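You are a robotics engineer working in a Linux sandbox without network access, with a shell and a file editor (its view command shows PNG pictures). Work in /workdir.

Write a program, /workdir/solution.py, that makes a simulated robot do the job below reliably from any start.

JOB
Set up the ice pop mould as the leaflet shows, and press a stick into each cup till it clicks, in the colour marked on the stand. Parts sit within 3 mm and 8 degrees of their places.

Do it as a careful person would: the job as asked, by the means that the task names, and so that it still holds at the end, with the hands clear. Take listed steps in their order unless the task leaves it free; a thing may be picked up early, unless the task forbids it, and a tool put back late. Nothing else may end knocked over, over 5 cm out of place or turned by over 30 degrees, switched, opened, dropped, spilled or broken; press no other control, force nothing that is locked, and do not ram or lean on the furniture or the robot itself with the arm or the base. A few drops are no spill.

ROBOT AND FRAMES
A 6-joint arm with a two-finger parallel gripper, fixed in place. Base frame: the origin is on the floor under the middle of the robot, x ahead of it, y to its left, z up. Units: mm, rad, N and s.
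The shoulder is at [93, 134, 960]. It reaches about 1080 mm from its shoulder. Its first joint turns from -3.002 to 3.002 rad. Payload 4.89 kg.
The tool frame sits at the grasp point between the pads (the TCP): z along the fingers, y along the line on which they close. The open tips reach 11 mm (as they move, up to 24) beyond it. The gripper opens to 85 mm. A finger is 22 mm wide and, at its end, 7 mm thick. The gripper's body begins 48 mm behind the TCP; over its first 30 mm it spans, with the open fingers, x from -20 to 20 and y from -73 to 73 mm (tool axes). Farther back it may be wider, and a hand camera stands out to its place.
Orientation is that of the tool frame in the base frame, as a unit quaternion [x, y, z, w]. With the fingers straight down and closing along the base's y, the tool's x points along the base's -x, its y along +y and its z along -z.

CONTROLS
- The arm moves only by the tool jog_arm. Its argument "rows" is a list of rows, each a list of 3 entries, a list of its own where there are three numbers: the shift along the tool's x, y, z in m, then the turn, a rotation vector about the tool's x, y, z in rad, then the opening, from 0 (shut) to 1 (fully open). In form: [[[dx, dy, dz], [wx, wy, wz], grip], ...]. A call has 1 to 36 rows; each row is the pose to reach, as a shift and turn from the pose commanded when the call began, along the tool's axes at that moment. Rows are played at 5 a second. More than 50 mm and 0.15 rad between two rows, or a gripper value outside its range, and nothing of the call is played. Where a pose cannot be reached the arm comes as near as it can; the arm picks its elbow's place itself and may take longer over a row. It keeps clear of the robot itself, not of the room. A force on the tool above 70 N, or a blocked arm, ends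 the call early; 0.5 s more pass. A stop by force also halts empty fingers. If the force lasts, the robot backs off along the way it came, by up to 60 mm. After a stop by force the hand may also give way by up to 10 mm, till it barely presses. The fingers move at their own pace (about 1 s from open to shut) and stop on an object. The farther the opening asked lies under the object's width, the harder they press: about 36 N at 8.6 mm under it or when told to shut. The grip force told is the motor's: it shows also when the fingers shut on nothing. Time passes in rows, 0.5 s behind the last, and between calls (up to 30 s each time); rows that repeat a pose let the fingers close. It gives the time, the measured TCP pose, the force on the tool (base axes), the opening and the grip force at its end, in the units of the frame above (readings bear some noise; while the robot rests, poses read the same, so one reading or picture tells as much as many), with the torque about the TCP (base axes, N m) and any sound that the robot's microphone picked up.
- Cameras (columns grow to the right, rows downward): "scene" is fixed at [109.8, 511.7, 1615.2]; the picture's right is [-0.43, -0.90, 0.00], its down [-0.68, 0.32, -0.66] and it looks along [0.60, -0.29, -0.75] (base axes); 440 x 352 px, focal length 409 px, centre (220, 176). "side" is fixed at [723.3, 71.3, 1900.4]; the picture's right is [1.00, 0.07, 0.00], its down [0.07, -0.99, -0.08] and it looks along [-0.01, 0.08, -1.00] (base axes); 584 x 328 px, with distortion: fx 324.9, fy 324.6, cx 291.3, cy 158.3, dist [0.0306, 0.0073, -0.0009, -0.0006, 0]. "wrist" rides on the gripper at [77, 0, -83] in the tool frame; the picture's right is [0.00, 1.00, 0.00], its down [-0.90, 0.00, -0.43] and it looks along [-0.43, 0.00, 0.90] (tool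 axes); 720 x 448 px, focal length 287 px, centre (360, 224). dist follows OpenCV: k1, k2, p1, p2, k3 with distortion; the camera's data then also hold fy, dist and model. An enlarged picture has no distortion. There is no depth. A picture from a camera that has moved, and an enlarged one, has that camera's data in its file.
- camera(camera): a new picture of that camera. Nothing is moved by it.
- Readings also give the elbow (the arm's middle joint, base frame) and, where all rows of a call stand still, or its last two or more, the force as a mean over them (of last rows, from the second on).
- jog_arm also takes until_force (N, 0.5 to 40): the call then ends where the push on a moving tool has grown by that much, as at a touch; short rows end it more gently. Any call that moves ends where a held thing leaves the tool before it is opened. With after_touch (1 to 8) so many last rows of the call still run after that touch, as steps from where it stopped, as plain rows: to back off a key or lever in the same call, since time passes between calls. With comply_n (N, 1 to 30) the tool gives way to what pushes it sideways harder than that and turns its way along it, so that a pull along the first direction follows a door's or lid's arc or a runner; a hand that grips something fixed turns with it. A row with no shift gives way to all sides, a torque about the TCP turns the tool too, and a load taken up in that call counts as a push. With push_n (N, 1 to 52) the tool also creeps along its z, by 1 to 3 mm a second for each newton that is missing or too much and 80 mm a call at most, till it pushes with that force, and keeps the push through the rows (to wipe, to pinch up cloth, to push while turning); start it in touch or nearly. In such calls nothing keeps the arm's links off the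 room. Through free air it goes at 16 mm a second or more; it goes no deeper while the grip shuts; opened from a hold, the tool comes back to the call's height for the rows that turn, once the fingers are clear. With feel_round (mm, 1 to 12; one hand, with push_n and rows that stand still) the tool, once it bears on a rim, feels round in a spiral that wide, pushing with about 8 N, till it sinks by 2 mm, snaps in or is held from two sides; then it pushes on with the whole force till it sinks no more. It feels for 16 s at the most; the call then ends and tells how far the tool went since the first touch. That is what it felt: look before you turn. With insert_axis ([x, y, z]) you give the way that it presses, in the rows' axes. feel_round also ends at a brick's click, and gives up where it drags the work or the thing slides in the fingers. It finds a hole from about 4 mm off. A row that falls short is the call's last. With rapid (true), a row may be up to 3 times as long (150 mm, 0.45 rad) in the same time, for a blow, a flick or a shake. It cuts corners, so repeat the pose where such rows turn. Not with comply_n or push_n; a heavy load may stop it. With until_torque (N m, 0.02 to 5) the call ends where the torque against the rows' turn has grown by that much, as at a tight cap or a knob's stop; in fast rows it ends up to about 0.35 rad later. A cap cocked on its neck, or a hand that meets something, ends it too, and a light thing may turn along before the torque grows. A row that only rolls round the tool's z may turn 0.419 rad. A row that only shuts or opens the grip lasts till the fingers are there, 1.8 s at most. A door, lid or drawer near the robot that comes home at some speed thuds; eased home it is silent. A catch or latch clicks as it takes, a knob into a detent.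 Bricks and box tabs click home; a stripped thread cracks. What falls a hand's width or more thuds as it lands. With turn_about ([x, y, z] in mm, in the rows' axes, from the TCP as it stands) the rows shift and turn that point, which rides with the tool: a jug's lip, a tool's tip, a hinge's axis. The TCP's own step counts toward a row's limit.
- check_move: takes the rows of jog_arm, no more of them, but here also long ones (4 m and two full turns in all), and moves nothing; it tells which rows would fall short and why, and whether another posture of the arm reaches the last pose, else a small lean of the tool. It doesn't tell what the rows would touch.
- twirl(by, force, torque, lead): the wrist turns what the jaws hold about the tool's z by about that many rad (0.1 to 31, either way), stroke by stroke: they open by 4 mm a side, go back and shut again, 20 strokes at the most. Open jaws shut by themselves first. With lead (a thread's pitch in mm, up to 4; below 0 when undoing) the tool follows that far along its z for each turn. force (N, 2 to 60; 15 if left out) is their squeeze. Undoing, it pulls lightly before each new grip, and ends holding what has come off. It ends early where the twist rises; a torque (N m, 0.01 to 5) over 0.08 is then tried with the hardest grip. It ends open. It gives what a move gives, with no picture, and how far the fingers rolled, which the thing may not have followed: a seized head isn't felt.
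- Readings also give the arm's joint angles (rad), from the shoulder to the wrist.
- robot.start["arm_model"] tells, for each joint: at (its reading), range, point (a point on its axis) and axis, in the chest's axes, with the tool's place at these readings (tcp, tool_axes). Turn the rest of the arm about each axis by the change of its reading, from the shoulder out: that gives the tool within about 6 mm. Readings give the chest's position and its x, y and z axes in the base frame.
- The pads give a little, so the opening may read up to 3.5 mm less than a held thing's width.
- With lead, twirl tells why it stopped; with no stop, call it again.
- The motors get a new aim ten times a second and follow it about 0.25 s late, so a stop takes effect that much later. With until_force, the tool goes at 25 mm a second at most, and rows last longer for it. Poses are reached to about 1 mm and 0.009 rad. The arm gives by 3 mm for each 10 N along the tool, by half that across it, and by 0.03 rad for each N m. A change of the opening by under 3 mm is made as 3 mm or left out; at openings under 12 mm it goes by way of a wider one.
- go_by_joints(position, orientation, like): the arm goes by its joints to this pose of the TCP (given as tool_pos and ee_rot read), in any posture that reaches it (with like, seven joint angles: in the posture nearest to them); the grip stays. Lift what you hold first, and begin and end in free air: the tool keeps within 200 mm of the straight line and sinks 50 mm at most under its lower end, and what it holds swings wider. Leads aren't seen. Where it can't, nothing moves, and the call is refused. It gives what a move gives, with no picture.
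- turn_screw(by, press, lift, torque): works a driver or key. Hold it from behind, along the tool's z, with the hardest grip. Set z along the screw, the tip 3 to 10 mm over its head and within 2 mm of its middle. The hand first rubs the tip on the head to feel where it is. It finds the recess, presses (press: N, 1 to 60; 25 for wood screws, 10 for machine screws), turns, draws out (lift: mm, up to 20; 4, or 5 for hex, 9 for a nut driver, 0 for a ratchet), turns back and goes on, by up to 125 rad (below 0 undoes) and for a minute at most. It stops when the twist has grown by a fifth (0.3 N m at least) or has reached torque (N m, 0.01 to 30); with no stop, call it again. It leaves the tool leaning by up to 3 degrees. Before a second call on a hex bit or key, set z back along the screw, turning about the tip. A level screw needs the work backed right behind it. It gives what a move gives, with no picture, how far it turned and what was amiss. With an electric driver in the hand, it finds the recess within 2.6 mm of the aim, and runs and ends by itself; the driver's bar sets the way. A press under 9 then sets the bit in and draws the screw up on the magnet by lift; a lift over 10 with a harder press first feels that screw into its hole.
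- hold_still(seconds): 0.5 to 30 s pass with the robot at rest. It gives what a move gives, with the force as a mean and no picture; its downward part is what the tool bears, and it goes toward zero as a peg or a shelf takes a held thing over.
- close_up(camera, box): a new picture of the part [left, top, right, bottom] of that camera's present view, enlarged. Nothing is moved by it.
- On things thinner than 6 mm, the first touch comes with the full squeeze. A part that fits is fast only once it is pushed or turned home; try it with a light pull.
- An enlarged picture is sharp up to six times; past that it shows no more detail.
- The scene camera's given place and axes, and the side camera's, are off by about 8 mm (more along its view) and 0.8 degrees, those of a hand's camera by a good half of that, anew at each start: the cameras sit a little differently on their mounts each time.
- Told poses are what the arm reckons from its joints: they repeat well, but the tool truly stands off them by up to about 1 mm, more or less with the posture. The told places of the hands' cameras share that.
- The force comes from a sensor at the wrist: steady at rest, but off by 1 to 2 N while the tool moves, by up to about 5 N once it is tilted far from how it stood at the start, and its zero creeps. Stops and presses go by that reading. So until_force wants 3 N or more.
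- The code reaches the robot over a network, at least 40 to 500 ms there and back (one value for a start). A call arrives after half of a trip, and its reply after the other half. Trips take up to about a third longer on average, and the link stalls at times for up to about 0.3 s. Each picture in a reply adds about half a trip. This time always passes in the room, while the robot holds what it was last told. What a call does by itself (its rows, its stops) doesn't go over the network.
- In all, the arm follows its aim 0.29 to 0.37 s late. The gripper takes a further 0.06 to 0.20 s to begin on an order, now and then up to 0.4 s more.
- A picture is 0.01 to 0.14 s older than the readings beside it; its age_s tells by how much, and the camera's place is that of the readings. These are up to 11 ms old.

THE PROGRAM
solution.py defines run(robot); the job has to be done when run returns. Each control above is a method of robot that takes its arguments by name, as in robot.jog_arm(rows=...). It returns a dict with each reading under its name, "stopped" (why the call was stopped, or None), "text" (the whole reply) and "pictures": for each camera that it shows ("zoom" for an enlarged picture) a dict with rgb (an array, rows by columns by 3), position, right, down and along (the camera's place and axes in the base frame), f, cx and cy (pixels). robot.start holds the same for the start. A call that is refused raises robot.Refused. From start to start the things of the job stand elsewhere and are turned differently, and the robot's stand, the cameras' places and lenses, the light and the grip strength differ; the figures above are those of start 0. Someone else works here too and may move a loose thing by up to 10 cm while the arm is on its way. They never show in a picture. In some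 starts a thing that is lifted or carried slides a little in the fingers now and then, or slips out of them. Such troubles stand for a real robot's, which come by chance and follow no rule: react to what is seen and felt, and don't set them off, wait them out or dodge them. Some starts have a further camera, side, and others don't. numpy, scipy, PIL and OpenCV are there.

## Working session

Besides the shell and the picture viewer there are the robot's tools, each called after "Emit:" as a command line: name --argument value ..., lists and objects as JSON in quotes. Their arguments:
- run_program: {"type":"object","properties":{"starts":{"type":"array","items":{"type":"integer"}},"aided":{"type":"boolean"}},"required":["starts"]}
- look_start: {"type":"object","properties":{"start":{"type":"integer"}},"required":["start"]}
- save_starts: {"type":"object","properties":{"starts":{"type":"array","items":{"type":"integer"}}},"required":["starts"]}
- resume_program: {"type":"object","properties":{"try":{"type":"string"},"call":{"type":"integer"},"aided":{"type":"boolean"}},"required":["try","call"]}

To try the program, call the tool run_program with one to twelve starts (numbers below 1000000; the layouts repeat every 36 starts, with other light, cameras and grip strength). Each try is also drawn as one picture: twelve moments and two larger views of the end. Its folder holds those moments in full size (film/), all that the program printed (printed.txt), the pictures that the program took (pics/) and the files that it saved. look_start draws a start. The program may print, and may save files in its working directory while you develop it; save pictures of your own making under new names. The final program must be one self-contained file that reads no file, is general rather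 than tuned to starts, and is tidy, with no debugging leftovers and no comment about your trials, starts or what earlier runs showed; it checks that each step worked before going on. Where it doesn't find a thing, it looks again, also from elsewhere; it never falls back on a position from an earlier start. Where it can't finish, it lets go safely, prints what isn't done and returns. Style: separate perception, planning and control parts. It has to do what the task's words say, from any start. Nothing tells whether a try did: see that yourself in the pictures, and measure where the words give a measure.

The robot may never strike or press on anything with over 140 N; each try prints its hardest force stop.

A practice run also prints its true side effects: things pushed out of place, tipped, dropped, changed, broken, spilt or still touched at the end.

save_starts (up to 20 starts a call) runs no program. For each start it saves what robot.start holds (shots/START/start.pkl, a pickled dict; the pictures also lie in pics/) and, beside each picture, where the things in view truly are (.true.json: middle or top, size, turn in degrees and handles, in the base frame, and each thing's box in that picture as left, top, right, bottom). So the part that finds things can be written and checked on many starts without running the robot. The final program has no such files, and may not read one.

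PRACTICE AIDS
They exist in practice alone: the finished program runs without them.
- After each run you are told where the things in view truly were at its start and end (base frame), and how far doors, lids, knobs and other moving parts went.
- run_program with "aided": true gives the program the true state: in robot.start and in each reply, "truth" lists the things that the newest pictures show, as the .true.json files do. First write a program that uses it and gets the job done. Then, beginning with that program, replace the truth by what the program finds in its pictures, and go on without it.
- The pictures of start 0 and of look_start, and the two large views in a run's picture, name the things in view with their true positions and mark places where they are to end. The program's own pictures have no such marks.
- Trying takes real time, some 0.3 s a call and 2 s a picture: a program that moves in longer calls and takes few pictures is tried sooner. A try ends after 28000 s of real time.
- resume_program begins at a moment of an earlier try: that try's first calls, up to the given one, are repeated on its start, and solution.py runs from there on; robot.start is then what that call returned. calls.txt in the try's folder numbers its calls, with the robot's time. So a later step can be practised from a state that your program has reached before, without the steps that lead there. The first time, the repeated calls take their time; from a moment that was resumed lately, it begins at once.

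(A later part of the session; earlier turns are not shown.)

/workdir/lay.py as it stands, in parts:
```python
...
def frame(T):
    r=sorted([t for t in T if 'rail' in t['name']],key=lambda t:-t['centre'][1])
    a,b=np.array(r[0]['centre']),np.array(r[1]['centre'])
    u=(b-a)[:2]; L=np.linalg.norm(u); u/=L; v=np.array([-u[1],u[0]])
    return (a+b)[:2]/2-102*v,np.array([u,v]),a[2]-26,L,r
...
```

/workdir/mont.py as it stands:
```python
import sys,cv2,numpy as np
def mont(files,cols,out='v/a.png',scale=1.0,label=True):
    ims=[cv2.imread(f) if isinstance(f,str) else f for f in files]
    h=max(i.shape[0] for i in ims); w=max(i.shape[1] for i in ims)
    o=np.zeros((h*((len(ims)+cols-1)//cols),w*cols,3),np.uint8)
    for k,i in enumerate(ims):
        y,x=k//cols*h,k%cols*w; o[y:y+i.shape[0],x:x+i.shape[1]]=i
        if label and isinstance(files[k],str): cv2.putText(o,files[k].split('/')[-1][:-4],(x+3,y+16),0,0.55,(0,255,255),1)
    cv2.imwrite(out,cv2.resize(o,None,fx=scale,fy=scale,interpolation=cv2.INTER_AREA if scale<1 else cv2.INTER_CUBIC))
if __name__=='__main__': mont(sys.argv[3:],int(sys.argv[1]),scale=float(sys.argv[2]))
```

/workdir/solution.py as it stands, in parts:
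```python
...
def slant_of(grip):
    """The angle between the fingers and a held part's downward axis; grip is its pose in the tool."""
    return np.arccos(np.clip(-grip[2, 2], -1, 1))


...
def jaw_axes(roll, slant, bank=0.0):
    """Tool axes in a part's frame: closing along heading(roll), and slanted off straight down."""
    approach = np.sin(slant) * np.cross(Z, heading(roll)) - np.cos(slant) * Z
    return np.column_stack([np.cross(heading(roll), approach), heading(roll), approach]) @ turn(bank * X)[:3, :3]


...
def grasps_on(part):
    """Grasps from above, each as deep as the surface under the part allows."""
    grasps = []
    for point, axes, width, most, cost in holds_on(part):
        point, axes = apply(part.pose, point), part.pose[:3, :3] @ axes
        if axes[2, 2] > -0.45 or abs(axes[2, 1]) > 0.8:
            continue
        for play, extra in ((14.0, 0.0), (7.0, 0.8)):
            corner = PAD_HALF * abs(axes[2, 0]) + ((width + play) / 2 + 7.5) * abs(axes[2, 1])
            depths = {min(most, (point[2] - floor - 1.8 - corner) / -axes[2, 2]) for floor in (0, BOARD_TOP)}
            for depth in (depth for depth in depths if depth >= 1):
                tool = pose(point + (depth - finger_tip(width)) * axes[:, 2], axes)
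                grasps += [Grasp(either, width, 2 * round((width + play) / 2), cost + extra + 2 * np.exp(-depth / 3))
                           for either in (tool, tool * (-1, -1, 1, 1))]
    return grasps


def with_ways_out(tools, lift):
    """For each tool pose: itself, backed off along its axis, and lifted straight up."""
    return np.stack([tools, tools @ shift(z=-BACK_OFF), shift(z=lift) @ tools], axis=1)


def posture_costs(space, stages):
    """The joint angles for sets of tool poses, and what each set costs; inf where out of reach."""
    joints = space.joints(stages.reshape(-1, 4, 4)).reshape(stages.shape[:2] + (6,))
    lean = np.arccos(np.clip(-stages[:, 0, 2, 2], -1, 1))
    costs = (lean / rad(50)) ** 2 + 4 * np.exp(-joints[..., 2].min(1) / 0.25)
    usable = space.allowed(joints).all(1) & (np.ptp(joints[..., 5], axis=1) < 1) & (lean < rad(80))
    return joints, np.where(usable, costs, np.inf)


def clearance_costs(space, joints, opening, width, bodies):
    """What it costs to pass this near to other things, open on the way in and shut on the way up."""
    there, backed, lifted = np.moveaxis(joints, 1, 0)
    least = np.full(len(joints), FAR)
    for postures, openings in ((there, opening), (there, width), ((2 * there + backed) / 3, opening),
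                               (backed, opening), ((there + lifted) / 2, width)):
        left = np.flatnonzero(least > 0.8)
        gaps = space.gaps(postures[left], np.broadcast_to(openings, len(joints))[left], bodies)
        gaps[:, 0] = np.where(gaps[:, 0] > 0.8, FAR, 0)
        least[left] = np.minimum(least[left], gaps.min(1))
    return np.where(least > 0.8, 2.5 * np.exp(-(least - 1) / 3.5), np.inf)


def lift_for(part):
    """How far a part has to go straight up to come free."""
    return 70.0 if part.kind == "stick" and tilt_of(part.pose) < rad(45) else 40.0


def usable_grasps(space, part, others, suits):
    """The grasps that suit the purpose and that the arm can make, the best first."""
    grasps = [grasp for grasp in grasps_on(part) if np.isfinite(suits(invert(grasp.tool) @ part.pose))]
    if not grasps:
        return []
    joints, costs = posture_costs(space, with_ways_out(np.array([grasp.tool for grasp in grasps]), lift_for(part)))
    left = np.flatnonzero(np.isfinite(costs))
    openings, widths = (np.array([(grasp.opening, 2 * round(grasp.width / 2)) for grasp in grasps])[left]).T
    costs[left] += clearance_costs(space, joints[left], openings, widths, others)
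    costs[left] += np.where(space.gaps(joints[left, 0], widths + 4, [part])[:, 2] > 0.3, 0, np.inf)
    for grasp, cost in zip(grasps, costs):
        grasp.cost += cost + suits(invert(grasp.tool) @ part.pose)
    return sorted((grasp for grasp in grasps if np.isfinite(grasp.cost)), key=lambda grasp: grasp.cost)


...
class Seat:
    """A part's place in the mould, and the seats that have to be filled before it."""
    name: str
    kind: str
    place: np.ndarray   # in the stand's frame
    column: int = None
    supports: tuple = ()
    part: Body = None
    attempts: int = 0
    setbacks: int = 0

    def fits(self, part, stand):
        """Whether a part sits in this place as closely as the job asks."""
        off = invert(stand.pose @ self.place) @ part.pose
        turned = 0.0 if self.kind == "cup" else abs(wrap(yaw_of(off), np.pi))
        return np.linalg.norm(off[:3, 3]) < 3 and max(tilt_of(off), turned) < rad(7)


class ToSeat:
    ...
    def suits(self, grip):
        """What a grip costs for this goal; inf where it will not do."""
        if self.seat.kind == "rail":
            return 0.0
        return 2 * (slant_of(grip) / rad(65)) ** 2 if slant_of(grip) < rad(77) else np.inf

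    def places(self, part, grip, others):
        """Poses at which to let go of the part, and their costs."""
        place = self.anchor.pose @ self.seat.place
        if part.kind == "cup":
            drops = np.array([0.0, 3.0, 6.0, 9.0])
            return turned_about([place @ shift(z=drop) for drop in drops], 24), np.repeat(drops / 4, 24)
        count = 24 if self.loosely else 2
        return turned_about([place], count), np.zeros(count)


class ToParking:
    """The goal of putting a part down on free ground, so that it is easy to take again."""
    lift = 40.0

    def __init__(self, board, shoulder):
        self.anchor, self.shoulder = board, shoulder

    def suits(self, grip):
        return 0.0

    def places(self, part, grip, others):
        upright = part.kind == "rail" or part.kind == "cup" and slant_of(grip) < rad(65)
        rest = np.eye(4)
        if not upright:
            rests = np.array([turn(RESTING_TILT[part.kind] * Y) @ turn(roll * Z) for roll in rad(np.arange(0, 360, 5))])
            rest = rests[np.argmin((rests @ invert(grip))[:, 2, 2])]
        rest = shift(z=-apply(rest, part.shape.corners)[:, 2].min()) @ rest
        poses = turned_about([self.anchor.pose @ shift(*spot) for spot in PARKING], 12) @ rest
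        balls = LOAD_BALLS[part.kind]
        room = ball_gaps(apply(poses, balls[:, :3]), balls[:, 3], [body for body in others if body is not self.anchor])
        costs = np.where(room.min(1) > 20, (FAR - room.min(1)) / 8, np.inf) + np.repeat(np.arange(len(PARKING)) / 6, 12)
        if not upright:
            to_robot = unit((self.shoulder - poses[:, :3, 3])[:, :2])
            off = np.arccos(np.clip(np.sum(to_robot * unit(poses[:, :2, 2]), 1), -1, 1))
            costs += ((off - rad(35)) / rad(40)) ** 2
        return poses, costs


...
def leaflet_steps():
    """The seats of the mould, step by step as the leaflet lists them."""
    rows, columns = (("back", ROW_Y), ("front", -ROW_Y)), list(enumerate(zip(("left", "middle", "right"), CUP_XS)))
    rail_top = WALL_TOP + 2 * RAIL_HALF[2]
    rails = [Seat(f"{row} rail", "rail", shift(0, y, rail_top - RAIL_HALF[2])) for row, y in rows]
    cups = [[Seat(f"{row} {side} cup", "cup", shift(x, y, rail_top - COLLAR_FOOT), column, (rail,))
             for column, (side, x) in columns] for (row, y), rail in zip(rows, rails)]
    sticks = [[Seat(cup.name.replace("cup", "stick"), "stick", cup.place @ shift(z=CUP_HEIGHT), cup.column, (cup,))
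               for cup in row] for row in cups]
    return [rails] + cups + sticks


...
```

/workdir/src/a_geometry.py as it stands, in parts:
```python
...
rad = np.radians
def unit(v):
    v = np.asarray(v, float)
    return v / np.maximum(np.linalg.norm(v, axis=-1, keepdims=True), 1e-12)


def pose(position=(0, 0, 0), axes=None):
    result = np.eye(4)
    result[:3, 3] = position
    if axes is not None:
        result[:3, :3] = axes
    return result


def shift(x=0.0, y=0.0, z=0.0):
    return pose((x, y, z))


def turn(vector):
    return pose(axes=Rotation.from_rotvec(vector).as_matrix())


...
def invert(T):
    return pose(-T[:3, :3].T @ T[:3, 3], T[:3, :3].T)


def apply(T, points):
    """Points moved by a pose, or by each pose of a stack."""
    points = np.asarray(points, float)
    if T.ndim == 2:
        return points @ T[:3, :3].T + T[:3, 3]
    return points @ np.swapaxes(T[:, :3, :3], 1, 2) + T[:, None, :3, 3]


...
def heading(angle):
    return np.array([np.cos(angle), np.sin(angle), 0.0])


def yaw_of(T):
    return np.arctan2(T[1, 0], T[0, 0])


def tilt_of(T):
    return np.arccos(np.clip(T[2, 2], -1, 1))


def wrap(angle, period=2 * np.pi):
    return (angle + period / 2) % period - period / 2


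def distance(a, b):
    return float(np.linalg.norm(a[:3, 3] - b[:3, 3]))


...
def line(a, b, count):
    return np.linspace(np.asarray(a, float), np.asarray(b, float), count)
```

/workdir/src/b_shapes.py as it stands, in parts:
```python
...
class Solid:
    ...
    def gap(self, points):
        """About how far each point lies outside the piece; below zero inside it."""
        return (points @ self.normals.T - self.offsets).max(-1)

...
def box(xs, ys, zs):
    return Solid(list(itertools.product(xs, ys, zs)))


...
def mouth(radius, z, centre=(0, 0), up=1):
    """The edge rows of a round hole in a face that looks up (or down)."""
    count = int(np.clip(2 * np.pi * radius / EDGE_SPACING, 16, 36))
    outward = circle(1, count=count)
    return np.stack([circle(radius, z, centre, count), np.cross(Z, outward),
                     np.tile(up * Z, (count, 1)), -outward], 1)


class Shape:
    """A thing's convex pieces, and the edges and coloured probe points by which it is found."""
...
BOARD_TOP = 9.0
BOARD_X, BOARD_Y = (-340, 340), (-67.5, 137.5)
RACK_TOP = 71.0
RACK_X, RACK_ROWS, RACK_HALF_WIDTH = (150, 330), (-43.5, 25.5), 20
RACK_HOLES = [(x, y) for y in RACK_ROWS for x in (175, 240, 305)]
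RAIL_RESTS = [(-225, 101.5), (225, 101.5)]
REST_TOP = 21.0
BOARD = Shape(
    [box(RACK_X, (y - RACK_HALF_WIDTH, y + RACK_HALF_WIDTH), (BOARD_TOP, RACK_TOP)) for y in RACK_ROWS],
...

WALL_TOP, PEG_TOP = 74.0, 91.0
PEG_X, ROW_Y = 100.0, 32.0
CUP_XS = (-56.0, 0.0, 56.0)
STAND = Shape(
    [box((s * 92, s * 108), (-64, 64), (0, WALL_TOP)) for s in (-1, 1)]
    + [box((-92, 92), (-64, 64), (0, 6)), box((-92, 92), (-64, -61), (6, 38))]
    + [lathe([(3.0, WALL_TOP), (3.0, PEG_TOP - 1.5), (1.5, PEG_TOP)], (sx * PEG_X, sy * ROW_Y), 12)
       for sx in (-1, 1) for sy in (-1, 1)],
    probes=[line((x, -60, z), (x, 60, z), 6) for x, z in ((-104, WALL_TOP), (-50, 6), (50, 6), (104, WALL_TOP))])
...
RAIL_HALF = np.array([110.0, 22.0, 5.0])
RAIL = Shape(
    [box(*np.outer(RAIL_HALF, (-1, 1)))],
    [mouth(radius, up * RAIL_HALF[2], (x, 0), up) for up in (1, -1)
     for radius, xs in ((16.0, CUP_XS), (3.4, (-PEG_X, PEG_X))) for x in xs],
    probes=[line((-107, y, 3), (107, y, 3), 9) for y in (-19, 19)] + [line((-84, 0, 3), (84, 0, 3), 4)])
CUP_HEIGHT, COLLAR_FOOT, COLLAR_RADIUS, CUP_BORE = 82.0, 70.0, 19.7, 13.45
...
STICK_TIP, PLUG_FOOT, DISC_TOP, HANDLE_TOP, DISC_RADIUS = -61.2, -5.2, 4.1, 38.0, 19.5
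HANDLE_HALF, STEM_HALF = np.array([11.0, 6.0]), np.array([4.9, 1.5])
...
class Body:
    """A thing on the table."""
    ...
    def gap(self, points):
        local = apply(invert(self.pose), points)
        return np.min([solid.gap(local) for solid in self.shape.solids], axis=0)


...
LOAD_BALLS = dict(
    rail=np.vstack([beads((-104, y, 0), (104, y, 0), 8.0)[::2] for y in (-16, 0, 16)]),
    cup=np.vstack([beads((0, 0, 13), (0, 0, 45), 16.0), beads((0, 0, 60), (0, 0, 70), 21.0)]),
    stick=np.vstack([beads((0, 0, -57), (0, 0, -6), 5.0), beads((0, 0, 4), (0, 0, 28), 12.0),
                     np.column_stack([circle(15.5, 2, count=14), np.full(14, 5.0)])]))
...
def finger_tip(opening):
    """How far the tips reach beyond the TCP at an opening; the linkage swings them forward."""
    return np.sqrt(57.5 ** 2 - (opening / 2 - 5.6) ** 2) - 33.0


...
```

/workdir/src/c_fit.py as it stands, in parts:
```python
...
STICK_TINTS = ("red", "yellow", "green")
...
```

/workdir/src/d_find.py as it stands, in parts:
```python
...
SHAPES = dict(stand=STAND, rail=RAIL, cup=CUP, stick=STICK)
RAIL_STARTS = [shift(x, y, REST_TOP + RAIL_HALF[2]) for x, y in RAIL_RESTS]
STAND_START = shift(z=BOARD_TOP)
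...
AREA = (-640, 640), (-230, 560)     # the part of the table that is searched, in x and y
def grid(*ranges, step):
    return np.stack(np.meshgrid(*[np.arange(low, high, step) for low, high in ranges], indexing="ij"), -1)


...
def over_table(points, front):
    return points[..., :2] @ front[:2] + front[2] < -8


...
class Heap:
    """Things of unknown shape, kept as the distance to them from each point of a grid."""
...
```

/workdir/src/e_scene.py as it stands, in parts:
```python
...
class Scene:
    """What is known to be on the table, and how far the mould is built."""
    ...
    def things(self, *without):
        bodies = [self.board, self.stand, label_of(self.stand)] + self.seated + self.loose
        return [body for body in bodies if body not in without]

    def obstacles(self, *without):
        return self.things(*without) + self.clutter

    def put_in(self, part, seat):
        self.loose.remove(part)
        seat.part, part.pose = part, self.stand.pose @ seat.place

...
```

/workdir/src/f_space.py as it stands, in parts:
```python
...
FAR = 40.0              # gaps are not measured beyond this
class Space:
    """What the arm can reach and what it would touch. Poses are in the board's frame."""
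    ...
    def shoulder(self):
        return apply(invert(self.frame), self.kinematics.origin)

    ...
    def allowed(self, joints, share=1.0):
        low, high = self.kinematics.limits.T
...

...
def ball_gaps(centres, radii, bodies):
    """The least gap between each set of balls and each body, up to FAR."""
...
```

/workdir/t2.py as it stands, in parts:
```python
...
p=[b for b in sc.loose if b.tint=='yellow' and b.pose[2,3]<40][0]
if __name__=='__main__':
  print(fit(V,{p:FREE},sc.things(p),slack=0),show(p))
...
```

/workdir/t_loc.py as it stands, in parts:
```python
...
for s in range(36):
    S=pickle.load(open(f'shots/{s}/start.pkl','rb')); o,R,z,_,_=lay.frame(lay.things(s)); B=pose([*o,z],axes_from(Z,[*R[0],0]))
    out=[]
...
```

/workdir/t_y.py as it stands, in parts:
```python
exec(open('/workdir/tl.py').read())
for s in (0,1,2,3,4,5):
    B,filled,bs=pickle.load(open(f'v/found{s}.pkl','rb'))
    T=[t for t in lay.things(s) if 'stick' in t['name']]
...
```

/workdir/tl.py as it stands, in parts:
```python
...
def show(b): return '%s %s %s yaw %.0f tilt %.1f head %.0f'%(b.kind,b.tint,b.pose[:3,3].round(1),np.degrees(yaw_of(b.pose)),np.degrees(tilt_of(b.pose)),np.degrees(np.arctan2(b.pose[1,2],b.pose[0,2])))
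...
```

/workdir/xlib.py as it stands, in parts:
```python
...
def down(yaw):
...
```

```bash
cd /workdir; cp -r src src_old1; cat > src/g_plan.py <<'E'
# ======================================================================================
# Planning: how to take a part
# ======================================================================================

BACK_OFF = 50.0         # the hand comes in, and leaves, along its own axis over this length
PAD_HALF = 11.0
RELEASE_PLAY = 9.0      # the fingers open by this much to let go


@dataclass
class Hold:
    """A way to hold a part, in the part's frame."""
    point: tuple
    axes: np.ndarray
    width: float            # of the part between the pads
    depth: float            # how far the finger tips may go beyond the point
    cost: float
    section: tuple = None   # half sizes of an oblong section, which turns as the pads close on it


@dataclass
class Grasp:
    hold: Hold
    tool: np.ndarray
    opening: float          # of the fingers on the way in
    cost: float


def slant_of(grip):
    """The angle between the fingers and a held part's downward axis; grip is its pose in the tool."""
    return np.arccos(np.clip(-grip[2, 2], -1, 1))


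def jaw_axes(roll, slant, bank=0.0):
    """Tool axes in a part's frame: closing along heading(roll), and slanted off straight down."""
    approach = np.sin(slant) * np.cross(Z, heading(roll)) - np.cos(slant) * Z
    return np.column_stack([np.cross(heading(roll), approach), heading(roll), approach]) @ turn(bank * X)[:3, :3]


def rail_holds(rolls):
    for x, slant, bank, depth in itertools.product((0, -25, 25, -55, 55, -80, 80), range(-50, 51, 10),
                                                   (0, -4, 4, -8, 8), (8.0, 3.5)):
        yield Hold((x, 0, 0), jaw_axes(np.pi / 2, rad(slant), rad(bank)), 2 * RAIL_HALF[1], depth,
                   (x / 45) ** 2 + (bank / 6) ** 2)


def cup_holds(rolls):
    for roll, slant in itertools.product(rolls, rad(np.arange(0, 150, 10))):
        if slant < rad(75):
            yield Hold((0, 0, 77), jaw_axes(roll, slant), 2 * COLLAR_RADIUS, 5.0, 0.0)
        if slant > rad(45):
            yield Hold((0, 0, 45), jaw_axes(roll, slant), 29.0, 9.0, 0.5)


def stick_holds(rolls):
    """By the handle; and, only to move a stick that lies badly, by the stem or by the disc's rim."""
    for roll, slant in itertools.product(rolls, rad(np.arange(0, 160, 7.5))):
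        axes, across = jaw_axes(roll, slant), np.abs(heading(roll)[:2])
        twist = np.arctan2(*across)
        for z in (20, 28) if slant < rad(100) else (27,):
            room = z - DISC_TOP - 1.5 - PAD_HALF * np.sin(slant)
            yield Hold((0, 0, z), axes, 2 * (HANDLE_HALF - 1) @ across + 2, min(room / max(np.cos(slant), 0.01), 14),
                       0.8 * np.sin(2 * twist) ** 2 + 0.4 * np.sin(twist) + 0.03 * (z - 20), HANDLE_HALF)
        for z in (-25, -42) if slant > rad(75) else ():
            yield Hold((0, 0, z), axes, 2 * STEM_HALF @ across, 7.0, 2 - z / 50 - np.sin(twist) / 2, STEM_HALF)
    for roll in np.r_[rolls, rolls + rad(7.5)]:
        axes = np.column_stack([np.cross(Z, -heading(roll)), Z, -heading(roll)])
        yield Hold(DISC_RADIUS * heading(roll) + DISC_TOP / 2 * Z, axes, DISC_TOP, 5.0, 3.0)


HOLDS = dict(rail=rail_holds, cup=cup_holds, stick=stick_holds)


def grasps_on(part):
    """Grasps from above, each as deep as the surface under the part allows."""
    level = np.arctan2(part.pose[2, 0], -part.pose[2, 1]) if tilt_of(part.pose) > rad(45) else 0.0
    grasps = []
    for hold in HOLDS[part.kind](level + rad(np.arange(0, 360, 15))):
        point, axes = apply(part.pose, hold.point), part.pose[:3, :3] @ hold.axes
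        if axes[2, 2] > -0.4 or abs(axes[2, 1]) > 0.8:
            continue
        for play, extra in ((14.0, 0.0), (7.0, 0.8)):
            corner = PAD_HALF * abs(axes[2, 0]) + ((hold.width + play) / 2 + 7.5) * abs(axes[2, 1])
            depths = {min(hold.depth, (point[2] - floor - 1.8 - corner) / -axes[2, 2]) for floor in (0, BOARD_TOP)}
            for depth in (depth for depth in depths if depth >= 1):
                tool = pose(point + (depth - finger_tip(hold.width)) * axes[:, 2], axes)
                opening, cost = 2 * round((hold.width + play) / 2), hold.cost + extra + 2 * np.exp(-depth / 3)
                grasps += [Grasp(hold, either, opening, cost) for either in (tool, tool * (-1, -1, 1, 1))]
    return grasps


def with_ways_out(tools, lift):
    """For each tool pose: itself, backed off along its axis, and lifted straight up."""
    return np.stack([tools, tools @ shift(z=-BACK_OFF), shift(z=lift) @ tools], axis=1)


def posture_costs(space, stages):
    """The joint angles for sets of tool poses, and what each set costs; inf where out of reach."""
    joints = space.joints(stages.reshape(-1, 4, 4)).reshape(stages.shape[:2] + (6,))
    lean = np.arccos(np.clip(-stages[:, 0, 2, 2], -1, 1))
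    costs = (lean / rad(50)) ** 2 + 4 * np.exp(-joints[..., 2].min(1) / 0.25)
    usable = space.allowed(joints).all(1) & (np.ptp(joints[..., 5], axis=1) < 1) & (lean < rad(80))
    return joints, np.where(usable, costs, np.inf)


def clearance_costs(space, joints, opening, width, bodies):
    """What it costs to pass this near to other things, open on the way in and shut on the way up."""
    there, backed, lifted = np.moveaxis(joints, 1, 0)
    least = np.full(len(joints), FAR)
    for postures, openings in ((there, opening), (there, width), ((2 * there + backed) / 3, opening),
                               (backed, opening), ((there + lifted) / 2, width)):
        left = np.flatnonzero(least > 0.8)
        gaps = space.gaps(postures[left], np.broadcast_to(openings, len(joints))[left], bodies)
        gaps[:, 0] = np.where(gaps[:, 0] > 0.8, FAR, 0)
        least[left] = np.minimum(least[left], gaps.min(1))
    return np.where(least > 0.8, 2.5 * np.exp(-(least - 1) / 3.5), np.inf)


def lift_for(part):
    """How far a part has to go straight up to come free."""
    return 70.0 if part.kind == "stick" and tilt_of(part.pose) < rad(45) else 40.0


def usable_grasps(space, part, others, suits=lambda grip: 0.0):
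    """The grasps that suit the purpose and that the arm can make, the best first."""
    grasps = [grasp for grasp in grasps_on(part) if np.isfinite(suits(invert(grasp.tool) @ part.pose))]
    if not grasps:
        return []
    joints, costs = posture_costs(space, with_ways_out(np.array([grasp.tool for grasp in grasps]), lift_for(part)))
    left = np.flatnonzero(np.isfinite(costs))
    openings, widths = np.array([(grasp.opening, 2 * round(grasp.hold.width / 2)) for grasp in grasps])[left].T
    costs[left] += clearance_costs(space, joints[left], openings, widths, others)
    costs[left] += np.where(space.gaps(joints[left, 0], widths + 4, [part])[:, 2] > 0.3, 0, np.inf)
    for grasp, cost in zip(grasps, costs):
        grasp.cost += cost + suits(invert(grasp.tool) @ part.pose)
    return sorted((grasp for grasp in grasps if np.isfinite(grasp.cost)), key=lambda grasp: grasp.cost)


# ======================================================================================
# Planning: where to put a part
# ======================================================================================

@dataclass(eq=False)
class Seat:
    """A part's place in the mould, and the seats that have to be filled before it."""
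    name: str
    kind: str
    place: np.ndarray       # in the stand's frame
    column: int = None
    supports: tuple = ()
    part: Body = None
    clicked: bool = False
    attempts: int = 0
    setbacks: int = 0

    def _offset(self, part, stand):
        return invert(stand.pose @ self.place) @ part.pose

    def fits(self, part, stand):
        """Whether a part sits in this place as closely as the job asks."""
        off = self._offset(part, stand)
        turned = 0.0 if self.kind == "cup" else abs(wrap(yaw_of(off), np.pi))
        return np.linalg.norm(off[:3, 3]) < 3 and max(tilt_of(off), turned) < rad(7)

    def harbours(self, part, stand):
        """Whether a stick stands with its stem in this seat's cup."""
        off = self._offset(part, stand)
        return (self.kind == part.kind == "stick" and tilt_of(off) < rad(30) and off[2, 3] < -STICK_TIP - 10
                and np.linalg.norm(apply(off, -off[2, 3] * Z)[:2]) < CUP_BORE)


def leaflet_steps():
    """The seats of the mould, step by step as the leaflet lists them."""
    rows, columns = (("back", ROW_Y), ("front", -ROW_Y)), list(enumerate(zip(("left", "middle", "right"), CUP_XS)))
    rail_top = WALL_TOP + 2 * RAIL_HALF[2]
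    rails = [Seat(f"{row} rail", "rail", shift(0, y, rail_top - RAIL_HALF[2])) for row, y in rows]
    cups = [[Seat(f"{row} {side} cup", "cup", shift(x, y, rail_top - COLLAR_FOOT), column, (rail,))
             for column, (side, x) in columns] for (row, y), rail in zip(rows, rails)]
    sticks = [[Seat(cup.name.replace("cup", "stick"), "stick", cup.place @ shift(z=CUP_HEIGHT), cup.column, (cup,))
               for cup in row] for row in cups]
    return [rails] + cups + sticks


def turned_about(places, count):
    return np.array([place @ turn(yaw * Z) for place in places for yaw in np.arange(count) * 2 * np.pi / count])


class ToSeat:
    """The goal of putting a part in its place. Loosely, a stick is only stood in its cup, turned
    any way; in place, it stands there already and is only turned and pressed."""

    def __init__(self, seat, stand, loosely=False, in_place=False):
        self.seat, self.stand, self.loosely, self.in_place = seat, stand, loosely, in_place
        self.lift = dict(rail=26.0, cup=82.0, stick=72.0)[seat.kind]

    @property
    def place(self):
        return self.stand.pose @ self.seat.place

    def suits(self, grip):
        """What a grip costs for this goal; inf where it will not do."""
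        if self.seat.kind == "rail":
            return 0.0
        return 2 * (slant_of(grip) / rad(65)) ** 2 if slant_of(grip) < rad(35 if self.in_place else 77) else np.inf

    def places(self, part, grip, others):
        """Poses at which to let go of the part, and their costs."""
        if part.kind != "cup" and not self.loosely:
            return turned_about([self.place], 2), np.zeros(2)
        drops, costs = ((9, 18, 28), (0, 0.4, 0.8)) if self.loosely else ((0, 3, 6, 9), (0, 0.75, 1.5, 2.25))
        return turned_about([self.place @ shift(z=drop) for drop in drops], 24), np.repeat(costs, 24)


RESTING_TILT = dict(cup=rad(85), stick=rad(107))
FOOTPRINT = dict(rail=115.0, cup=60.0, stick=45.0)      # the ground has to be level this far round a part


class ToParking:
    """The goal of putting a part down on free ground, so that it is easy to take again."""
    lift = 40.0
    loosely = in_place = False

    def __init__(self, scene, shoulder):
        self.scene, self.shoulder = scene, shoulder

    def suits(self, grip):
        return 0.0

    def _spots(self, kind):
        """Places that lie wholly on the board or wholly on the table, and well within reach."""
        spots = grid((-440, 441), (-135, 226), (0, 1), step=40.0).reshape(-1, 3)
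        outside = np.maximum(np.abs(spots[:, 0]) - BOARD_X[1], np.abs(spots[:, 1] - np.mean(BOARD_Y)) - np.ptp(BOARD_Y) / 2)
        spots[outside < 0, 2] = BOARD_TOP
        spots = apply(self.scene.board.pose, spots[np.abs(outside) > FOOTPRINT[kind]])
        reach = np.linalg.norm((spots - self.shoulder)[:, :2], axis=1)
        return spots[over_table(spots - FOOTPRINT[kind] * Y, self.scene.front) & (reach < 850)]

    def places(self, part, grip, others):
        upright = part.kind == "rail" or part.kind == "cup" and slant_of(grip) < rad(65)
        rest = np.eye(4)
        if not upright:
            rests = turn(RESTING_TILT[part.kind] * Y) @ turned_about([np.eye(4)], 72)
            rest = rests[np.argmin((rests @ invert(grip))[:, 2, 2])]
        rest = shift(z=-apply(rest, part.shape.corners)[:, 2].min()) @ rest
        spots, board = self._spots(part.kind), self.scene.board
        raised = [Body("fixtures", FIXTURES, board.pose)] + [body for body in others if body is not board]
        room = np.min([body.gap(spots + 20 * Z) for body in raised], axis=0)
        best = np.argsort(-room.clip(max=130) + np.linalg.norm(spots, axis=1) / 20)[:10]
        poses = turned_about([pose(spot) for spot in spots[best]], 12) @ rest
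        balls = LOAD_BALLS[part.kind]
        clear = ball_gaps(apply(poses, balls[:, :3]), balls[:, 3], raised).min(1) > 8
        costs = np.where(clear, np.repeat((130 - room[best].clip(max=130)) / 40, 12), np.inf)
        if not upright:
            to_robot = unit((self.shoulder - poses[:, :3, 3])[:, :2])
            off = np.arccos(np.clip(np.sum(to_robot * unit(poses[:, :2, 2]), 1), -1, 1))
            costs += ((off - rad(35)) / rad(40)) ** 2
        return poses, costs


@dataclass
class Placing:
    part: np.ndarray        # the part's pose when it is let go
    tool: np.ndarray
    cost: float


def load_of(part, grip):
    """A held part as balls in the tool frame."""
    balls = LOAD_BALLS[part.kind]
    return np.column_stack([apply(grip, balls[:, :3]), balls[:, 3]])


def placings(space, part, grip, width, goal, others, hand):
    """The ways to let go of a held part at its goal, the best first. Short ways from the hand are preferred."""
    poses, costs = goal.places(part, grip, others)
    tools = poses @ invert(grip)
    joints, posture = posture_costs(space, with_ways_out(tools, goal.lift))
    way = np.abs(joints[:, 2] - space.joints(hand)).max(1)
    costs = costs + posture + np.nan_to_num(0.1 * way + 0.4 * np.minimum(way / 0.15, 1))
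    if goal.in_place:
        costs[way > 2] = np.inf
    left = np.flatnonzero(np.isfinite(costs))
    costs[left] += clearance_costs(space, joints[left], width + RELEASE_PLAY, width, others)
    return [Placing(poses[i], tools[i], costs[i]) for i in np.argsort(costs) if np.isfinite(costs[i])]


# ======================================================================================
# Planning: the next move
# ======================================================================================

MOST_ATTEMPTS = 8       # moves for one seat


@dataclass
class Move:
    part: Body
    goal: object
    grasp: Grasp
    placing: Placing

    @property
    def cost(self):
        return self.grasp.cost + self.placing.cost


class Planner:
    """Chooses the moves that build the mould, in the leaflet's order."""

    def __init__(self, space, scene, steps):
        self.space, self.scene, self.steps = space, scene, steps
        self.within_reach = set()       # sticks that can still be taken when the mould is built

    def open_seats(self):
        """The empty seats of the earliest step that is not done."""
        for step in self.steps:
            seats = [seat for seat in step if not seat.part and seat.attempts < MOST_ATTEMPTS
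                     and all(support.part for support in seat.supports)]
            if seats:
                return sorted(seats, key=lambda seat: seat.setbacks // 2)
        return []

    def next_move(self, hand):
        """The seat to work for and the move to make, or None."""
        seats = self.open_seats()
        for seat in seats:
            move = self._fetching(hand) if seat is seats[0] else None
            move = move or self._toward(seat, hand)
            if move:
                return seat, move
        return None

    def _fetching(self, hand):
        """A move that brings a stick nearer while the growing mould does not yet bar the way to it."""
        scene = self.scene
        built = [Body(seat.kind, SHAPES[seat.kind], scene.stand.pose @ seat.place) for seat in scene.seats]
        for part in scene.loose:
            if part.kind != "stick" or part in self.within_reach or part.tries > 2 or self._harbour(part):
                continue
            grasps = usable_grasps(self.space, part, scene.obstacles(*scene.loose, *scene.seated) + built)
            if grasps and grasps[0].cost < 9:
                self.within_reach.add(part)
                continue
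            move = self._best_move(part, ToParking(scene, self.space.shoulder), hand)
            if move and not (grasps and grasps[0].cost < move.grasp.cost + 1.5):
                return move
        return None

    def _harbour(self, part):
        return next((seat for seat in self.scene.seats if seat.harbours(part, self.scene.stand)), None)

    def _toward(self, seat, hand):
        """The move that leaves the least to do for this seat."""
        scene = self.scene
        parts = [part for part in scene.loose if part.kind == seat.kind
                 and (part.kind != "stick" or part.tint == scene.marks[seat.column])]
        for part in parts:
            if self._harbour(part) is seat:
                return self._best_move(part, ToSeat(seat, scene.stand, in_place=True), hand)
        parts = sorted((part for part in parts if not self._harbour(part)),
                       key=lambda part: (tilt_of(part.pose) > 1, np.linalg.norm(part.pose[:2, 3])))
        best, least = None, np.inf
        for number, part in enumerate(parts):
            if best and number >= 2:
                break
            goals = [(ToSeat(seat, scene.stand), 0.0)]
            goals += [(ToSeat(seat, scene.stand, loosely=True), 3.0)] * (part.kind == "stick")
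            goals += [(ToParking(scene, self.space.shoulder), 11.0 + 5 * part.tries)]
            for goal, rest in goals:
                move = self._best_move(part, goal, hand) if rest + 1.5 < least else None
                if move and move.cost + rest < least:
                    best, least = move, move.cost + rest
        return best

    def _best_move(self, part, goal, hand):
        """The best way in which a part can be brought to a goal, or None."""
        others, moves, tried = self.scene.obstacles(part), [], []
        for grasp in usable_grasps(self.space, part, others, goal.suits):
            grip = invert(grasp.tool) @ part.pose
            if any(np.abs(grip - other)[:3, :3].max() < 0.05 and distance(grip, other) < 3 for other in tried):
                continue
            tried.append(grip)
            found = placings(self.space, part, grip, grasp.hold.width, goal, others, grasp.tool)
            moves += [Move(part, goal, grasp, placing) for placing in found[:1]]
            if len(moves) >= 6 or len(tried) >= 60:
                break
        return next((move for move in sorted(moves, key=lambda move: move.cost) if self._passable(move, hand)), None)

    def _passable(self, move, hand):
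        """Whether there are clear ways to the part, and on with it to its goal."""
        grasp, part, route = move.grasp, move.part, self.space.route
        if route(hand, grasp.tool @ shift(z=-BACK_OFF), grasp.opening, self.scene.obstacles()) is None:
            return False
        return move.goal.in_place or route(
            shift(z=lift_for(part)) @ grasp.tool, shift(z=move.goal.lift) @ move.placing.tool, grasp.hold.width,
            self.scene.obstacles(part), load_of(part, invert(grasp.tool) @ part.pose)) is not None
E
python3 - <<'E'
s=open('/workdir/src/b_shapes.py').read()
old=s[s.index("BOARD = Shape("):s.index("WALL_TOP, PEG_TOP")]
new='''RACK = [box(RACK_X, (y - RACK_HALF_WIDTH, y + RACK_HALF_WIDTH), (BOARD_TOP, RACK_TOP)) for y in RACK_ROWS]
RESTS = [box((x + dx - 6, x + dx + 6), (y - 26, y + 26), (BOARD_TOP, REST_TOP)) for x, y in RAIL_RESTS for dx in (-55, 55)]
FIXTURES = Shape(plain=RACK + RESTS)
BOARD = Shape(
    RACK, [mouth(7.2, RACK_TOP, hole) for hole in RACK_HOLES], [box(BOARD_X, BOARD_Y, (0, BOARD_TOP))] + RESTS,
    [line((155, y + dy, RACK_TOP), (325, y + dy, RACK_TOP), 5) for y in RACK_ROWS for dy in (-15, 15)])

'''
open('/workdir/src/b_shapes.py','w').write(s.replace(old,new))
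E
cat > t_plan.py <<'E'
exec(open('/workdir/tl.py').read())
def load(s,seed=0):
    S=pickle.load(open(f'shots/{s}/start.pkl','rb')); sp=Space(S); rnd=np.random.default_rng(s+100*seed); clutter=[]
    if os.path.exists(f'v/found{s}.pkl') and not seed:
        B,filled,bs=pickle.load(open(f'v/found{s}.pkl','rb')); sp.frame=B
        parts=[Body(k,SHAPES[k],P,t) for k,t,P in bs if k in('cup','stick','rail')]
        clutter=[Body('clutter',Shape(plain=[Heap(grid(*AREA,(5,340),step=10.),filled)]),np.eye(4))]
    else:
        T=lay.things(s); o,R,z,L,r=lay.frame(T); yaw=np.arctan2(R[0,1],R[0,0]); sp.frame=shift(*o,z)@turn(yaw*Z); F=invert(sp.frame)
        parts=[Body('rail',RAIL,P,'blue') for P in RAIL_STARTS]
        for t in T:
            k='cup' if 'cup' in t['name'] else 'stick' if 'stick' in t['name'] else None
            if not k: continue
            y=rad(t['yaw'])-yaw; tl=rad(t['tilt']); roll=0
            if k=='stick' and t['tilt']>45:
                roll=rnd.choice([-1,1])*rad(90 if 109<t['tilt']<114 else 38 if 102<t['tilt']<106 else 0)
                Rm=turn((y+roll)*Z)@turn(tl*Y)@turn(roll*Z)
            else: Rm=turn(y*Z)@turn(tl*Y)
            P=pose(apply(F,t['centre']))@Rm@shift(z=-41 if k=='cup' else 11.5)
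            parts.append(Body(k,SHAPES[k],P,'white' if k=='cup' else t['name'].split()[0]))
        cups=[p for p in parts if p.kind=='cup']
        clutter=[Body('clutter',Shape(plain=[box((-500,500),(310,500),(0,300))]),np.eye(4))]
    steps=leaflet_steps(); sc=Scene([x for st in steps for x in st],Body('board',BOARD,np.eye(4),'wood'),Body('stand',STAND,STAND_START,'white'),parts,np.array([0,-1,-180.]))
    sc.clutter=clutter; sc.marks=list(STICK_TINTS)
    return sp,sc,Planner(sp,sc,steps)
lean=lambda T:np.degrees(np.arccos(np.clip(-T[2,2],-1,1)))
def kind_of(g): return '' if g.hold.section is HANDLE_HALF else ' stem' if g.hold.section is STEM_HALF else ' disc' if g.hold.width<5 else ''
def sim(s,seed=0):
    sp,sc,pl=load(s,seed); t0=time.process_time(); out=[]; tool=pose((0,0,320),np.diag([-1,1,-1.]))@turn(rad(45)*Z); worst=0
    ncup=sum(p.kind=='cup' for p in sc.loose)
    while pl.open_seats():
        r=pl.next_move(tool)
        if r is None: out.append('FAIL %s %s'%([x.name for x in pl.open_seats()],[show(b) for b in sc.loose if b.kind==pl.open_seats()[0].kind])); break
        seat,m=r; seat.attempts+=1; m.part.tries+=1; grip=invert(m.grasp.tool)@m.part.pose
        g='P' if isinstance(m.goal,ToParking) else 'L' if m.goal.loosely else 'F' if m.goal.in_place else 'S'
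        if g=='P' and m.part.kind!=seat.kind: g='Pearly'
        out.append('%s%s>%s %.1f+%.1f s%.0f l%.0f/%.0f%s%s'%(m.part.kind[0],m.part.tint[0],g,m.grasp.cost,m.placing.cost,np.degrees(slant_of(grip)),lean(m.grasp.tool),lean(m.placing.tool),kind_of(m.grasp),
            ' %s->%s'%(m.part.pose[:2,3].round().astype(int),m.placing.part[:2,3].round().astype(int)) if g[0]=='P' else ''))
        tool=m.placing.tool@shift(z=-BACK_OFF); j=sp.raised(tool,190)
        if j is not None: tool=sp.tools(j)[0]
        m.part.pose=m.placing.part
        if g in 'SF': sc.put_in(m.part,seat)
    print('==',s,len(out),'%.0fs'%(time.process_time()-t0),'cups',ncup,' | '.join(o for o in out if '-a' in sys.argv or 'FAIL' in o or '>P' in o or ('-b' in sys.argv and ' s0 ' not in o)),flush=True)
if __name__=='__main__':
  for a in [a for a in sys.argv[1:] if a[0]!='-'] or map(str,range(36)): sim(*map(int,a.split(':')))
E
export OMP_NUM_THREADS=1 OPENBLAS_NUM_THREADS=1; (timeout 500 python3 t_plan.py -b 0 14 12 > v/p1.txt 2>&1 &  timeout 500 python3 t_plan.py -b 2 19 24 > v/p2.txt 2>&1; wait); cat v/p1.txt v/p2.txt
```

```text
== 0 16 61s cups 6 rb>S 5.0+1.8 s21 l21/21 | sr>P 2.6+0.7 s120 l10/13 stem [394 -59]->[-400  -55] | sr>S 4.2+2.0 s52 l54/52 | sr>P 3.1+0.8 s83 l30/25 stem [367  -4]->[-400  -15] | sr>S 4.0+2.8 s68 l40/68 | sy>S 6.1+2.8 s68 l42/68 | sg>S 0.6+0.7 s8 l14/8
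== 14 18 49s cups 6 rb>S 6.5+3.7 s41 l41/41 | cw>S 0.8+2.6 s10 l10/10 | cw>S 2.0+3.7 s30 l55/30 | sr>S 0.8+0.7 s15 l13/15 | sg>P 2.6+0.6 s120 l19/13 [ 205 -114]->[-440  -95] | sg>L 3.2+1.4 s45 l62/45 | sr>P 2.6+0.5 s105 l15/2 stem [ 342 -104]->[-440  -15] | sr>S 3.8+1.7 s45 l62/45 | sy>P 1.2+0.6 s120 l10/13 [  62 -128]->[-440  -95] | sy>S 3.5+1.6 s45 l62/45 | FAIL ['front right stick'] ['stick green [368.    3.5  20.4] yaw -83 tilt 107.6 head -95']
== 12 17 46s cups 6 rb>S 5.1+1.9 s21 l21/21 | cw>S 0.6+2.5 s10 l10/10 | sr>S 1.4+1.0 s30 l28/30 | sy>S 4.1+2.1 s45 l62/45 | sg>P 5.7+0.7 s90 l49/17 stem [423  28]->[-440   25] | sg>S 3.9+1.9 s45 l62/45 | sr>P 2.7+0.6 s112 l29/6 stem [225 -93]->[-400  -95] | sr>S 3.9+1.6 s45 l62/45 | sy>L 5.8+2.8 s75 l35/75 | FAIL ['front right stick'] ['stick green [375.5  91.6  18.6] yaw 92 tilt 107.7 head 104']
== 2 18 59s cups 6 sg>Pearly 5.7+1.4 s105 l43/2 stem [254 182]->[-320  225] | rb>S 6.1+2.4 s31 l31/31 | cw>S 0.6+2.5 s10 l10/10 | cw>S 2.4+4.1 s40 l45/40 | sr>S 3.1+2.0 s52 l54/52 | sy>S 0.7+0.7 s15 l16/15 | sg>S 3.9+3.0 s60 l47/60 | sy>P 1.5+0.5 s112 l15/6 [   7 -114]->[-440   25] | sy>L 3.2+1.4 s45 l62/45 | sg>P 3.8+0.6 s90 l23/17 disc [268 -83]->[-440  -15] | sg>S 4.1+2.4 s45 l62/45 | FAIL ['front left stick'] ['stick red [361.6  19.3  18.7] yaw -22 tilt 105.0 head 100']
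== 19 20 60s cups 6 rb>S 6.3+3.6 s41 l41/41 | cw>S 2.0+3.6 s30 l55/30 | sr>P 0.2+0.5 s97 l9/10 [ 251 -126]->[-440   25] | sr>L 3.0+1.4 s45 l62/45 | sy>P 1.7+0.6 s120 l19/13 [ 137 -110]->[-440  -95] | sy>S 3.0+3.2 s45 l62/45 | sg>S 1.9+1.0 s30 l32/30 | sr>P 5.2+0.7 s90 l34/17 disc [227 175]->[-440   25] | sr>S 3.6+1.8 s45 l62/45 | sy>P 1.7+0.7 s120 l19/13 [  41 -115]->[-440  -95] | sy>S 4.1+2.6 s45 l62/45 | sg>P 2.8+0.6 s113 l29/6 stem [ 357 -100]->[-440  -95] | sg>S 3.5+2.0 s45 l62/45
== 24 17 50s cups 6 rb>S 6.1+2.4 s31 l31/31 | cw>S 0.6+2.5 s10 l10/10 | sr>P 3.7+0.6 s120 l30/13 stem [242 167]->[-400  -15] | sr>S 3.7+2.1 s53 l55/53 | sy>S 0.6+0.7 s8 l8/8 | sg>S 0.7+0.7 s15 l15/15 | sr>P 3.8+0.6 s105 l43/3 stem [331 -87]->[-400  -15] | sr>S 4.1+2.0 s52 l54/52 | sy>S 3.9+1.8 s45 l62/45 | sg>L 6.1+2.9 s75 l35/75
```

```bash
cd /workdir; cat > t_dbg.py <<'E'
__name__='x'; exec(open('/workdir/t_plan.py').read())
for a in sys.argv[1:]:
    s,x,y=a.split(','); sp,sc,pl=load(*map(int,s.split(':'))); x,y=float(x),float(y)
    part=min(sc.loose,key=lambda b:np.hypot(*(b.pose[:2,3]-(x,y)))); others=[sc.board]+sc.clutter
    G=grasps_on(part); J,c=posture_costs(sp,with_ways_out(np.array([g.tool for g in G]),40)); ok=np.flatnonzero(np.isfinite(c))
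    print(s,show(part),'shoulder',sp.shoulder.round(),'d %.0f'%np.hypot(*(part.pose[:2,3]-sp.shoulder[:2])),len(G),'reachable',len(ok))
    rows=[]
    for i in ok:
        g=G[i]; gp=sp.gaps(J[i],g.opening,others+[part]); rows.append((min(gp[0,1:4].min(),gp[1,:4].min()),i,gp))
    for m,i,gp in sorted(rows,key=lambda r:-r[0])[:6]:
        g=G[i]; print('  %.1f'%m,kind_of(g),np.round(g.hold.point),'op',g.opening,'lean %.0f dir %.0f'%(lean(g.tool),np.degrees(np.arctan2(g.tool[1,2],g.tool[0,2]))),'q',J[i,0],'gaps',gp[0],gp[1])
E
python3 t_dbg.py 14,368,3 12,375,92 2,361,19
```

```text
14 stick green [368.    3.5  20.4] yaw -83 tilt 107.6 head -95 shoulder [-417. -649.  221.] d 1020 964 reachable 122
  -3.3  disc [18.  6.  2.] op 12 lean 23 dir 44 q [-0.25  1.4   0.31  2.1   1.48 -2.47] gaps [27.05 40.   -3.29 28.37  2.27] [40.   40.    8.48 40.   40.  ]
  -3.3  disc [18.  6.  2.] op 12 lean 23 dir 44 q [-0.25  1.4   0.31  2.1   1.48  0.67] gaps [27.05 40.   -3.29 28.37  2.27] [40.   40.    8.48 40.   40.  ]
  -3.6  disc [18.  6.  2.] op 18 lean 23 dir 44 q [-0.25  1.4   0.31  2.1   1.48 -2.47] gaps [26.23 40.   -3.6  28.37  3.55] [40.   40.    7.97 40.   40.  ]
  -3.6  disc [18.  6.  2.] op 18 lean 23 dir 44 q [-0.25  1.4   0.31  2.1   1.48  0.67] gaps [26.23 40.   -3.6  28.37  3.55] [40.   40.    7.97 40.   40.  ]
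  -10.7  disc [18.  9.  2.] op 12 lean 28 dir 32 q [-0.22  1.32  0.52  2.34  1.58 -2.44] gaps [ 25.29  40.   -10.75  20.35   2.27] [40.   40.    0.18 32.76 38.7 ]
  -10.7  disc [18.  9.  2.] op 12 lean 28 dir 32 q [-0.22  1.32  0.52  2.34  1.58  0.7 ] gaps [ 25.29  40.   -10.75  20.35   2.27] [40.   40.    0.18 32.76 38.7 ]
12 stick green [375.5  91.6  18.6] yaw 92 tilt 107.7 head 104 shoulder [-467. -548.  221.] d 1057 962 reachable 89
  -10.5  stem [  0   0 -42] op 16 lean 53 dir 78 q [-0.48  1.57  0.24  2.4   0.81  1.34] gaps [ 13.35  40.   -10.54  25.43   3.35] [40.   40.   -6.33 21.18 25.25]
  -10.5  stem [  0   0 -42] op 16 lean 53 dir 78 q [-0.48  1.57  0.24  2.4   0.81 -1.8 ] gaps [ 13.35  40.   -10.54  25.43   3.35] [40.   40.   -6.33 21.18 25.25]
  -11.6  stem [  0   0 -42] op 24 lean 53 dir 78 q [-0.48  1.57  0.24  2.4   0.81  1.34] gaps [ 10.84  40.   -11.62  25.43   7.34] [40.   40.   -8.22 21.18 26.82]
  -11.6  stem [  0   0 -42] op 24 lean 53 dir 78 q [-0.48  1.57  0.24  2.4   0.81 -1.8 ] gaps [ 10.84  40.   -11.62  25.43   7.34] [40.   40.   -8.22 21.18 26.82]
  -11.7  stem [  0   0 -42] op 16 lean 44 dir 50 q [-0.38  1.39  0.56  2.66  1.25  1.47] gaps [ 15.19  40.   -11.69  27.91   3.33] [40.   40.   -1.38 21.87 28.83]
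  -11.7  stem [  0   0 -42] op 16 lean 44 dir 50 q [-0.38  1.39  0.56  2.66  1.25 -1.67] gaps [ 15.19  40.   -11.69  27.91   3.33] [40.   40.   -1.38 21.87 28.83]
2 stick red [361.6  19.3  18.7] yaw -22 tilt 105.0 head 100 shoulder [-469. -597.  221.] d 1034 1048 reachable 226
  -2.3  stem [  0   0 -42] op 20 lean 60 dir 81 q [-0.53  1.47  0.51  2.58  0.65  1.37] gaps [12.43 40.   -2.26 40.    6.78] [37.49 40.   13.09 21.35 30.22]
  -2.3  stem [  0   0 -42] op 20 lean 60 dir 81 q [-0.53  1.47  0.51  2.58  0.65 -1.77] gaps [12.43 40.   -2.26 40.    6.78] [37.49 40.   13.09 32.01 30.22]
  -2.8  stem [  0   0 -42] op 14 lean 60 dir 81 q [-0.52  1.49  0.48  2.57  0.66  1.38] gaps [12.01 40.   -2.82 40.    3.78] [37.07 40.   13.32 21.44 24.73]
  -2.8  stem [  0   0 -42] op 14 lean 60 dir 81 q [-0.52  1.49  0.48  2.57  0.66 -1.76] gaps [12.01 40.   -2.82 40.    3.78] [37.07 40.   13.32 27.93 24.73]
  -2.8  stem [  0   0 -42] op 14 lean 60 dir 81 q [-0.52  1.49  0.47  2.57  0.66  1.38] gaps [11.77 40.   -2.84 40.    3.79] [36.82 40.   13.24 21.02 24.26]
  -2.8  stem [  0   0 -42] op 14 lean 60 dir 81 q [-0.52  1.49  0.47  2.57  0.66 -1.76] gaps [11.77 40.   -2.84 40.    3.79] [36.82 40.   13.24 27.51 24.26]
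```

```bash
cd /workdir; cat > t_reach.py <<'E'
__name__='x'; exec(open('/workdir/t_plan.py').read())
for a in sys.argv[1:] or map(str,range(36)):
    sp,sc,pl=load(*map(int,a.split(':'))); out=[]
    built=[Body(s.kind,SHAPES[s.kind],sc.stand.pose@s.place) for s in sc.seats]
    for p in sc.loose:
        if p.kind=='stick' and np.hypot(*(p.pose[:2,3]-sp.shoulder[:2]))>940:
            g=usable_grasps(sp,p,[sc.board,sc.stand]+sc.clutter+built) ; tag=''
            if not g or g[0].cost>9: g=usable_grasps(sp,p,[sc.board,sc.stand]+sc.clutter); tag='early '
            if not g or tag or g[0].cost>7: out.append('%s d%.0f head %.0f %s%s'%(p.pose[:2,3].round().astype(int),np.hypot(*(p.pose[:2,3]-sp.shoulder[:2])),np.degrees(np.arctan2(p.pose[1,2],p.pose[0,2])),tag,'%.1f%s lean %.0f'%(g[0].cost,kind_of(g[0]),lean(g[0].tool)) if g else 'NONE'))
    if out: print(a,' | '.join(out),flush=True)
E
export OMP_NUM_THREADS=1 OPENBLAS_NUM_THREADS=1; time (python3 t_reach.py $(seq 0 17) > v/p1.txt 2>&1 &  python3 t_reach.py $(seq 18 35) > v/p2.txt 2>&1; wait); cat v/p1.txt v/p2.txt
```

```text
2 [362  19] d1034 head 100 early NONE | [254 182] d1063 head -50 early 5.7 stem lean 43
7 [414 142] d1076 head -173 early NONE
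9 [354   7] d1032 head 17 early NONE
12 [375  92] d1057 head 104 early NONE
14 [368   3] d1020 head -95 early NONE
25 [192 238] d1074 head -48 early 5.1 disc lean 42
28 [357  49] d977 head 83 7.1 stem lean 58
real	0m11.246s
user	0m18.722s
sys	0m0.265s
```

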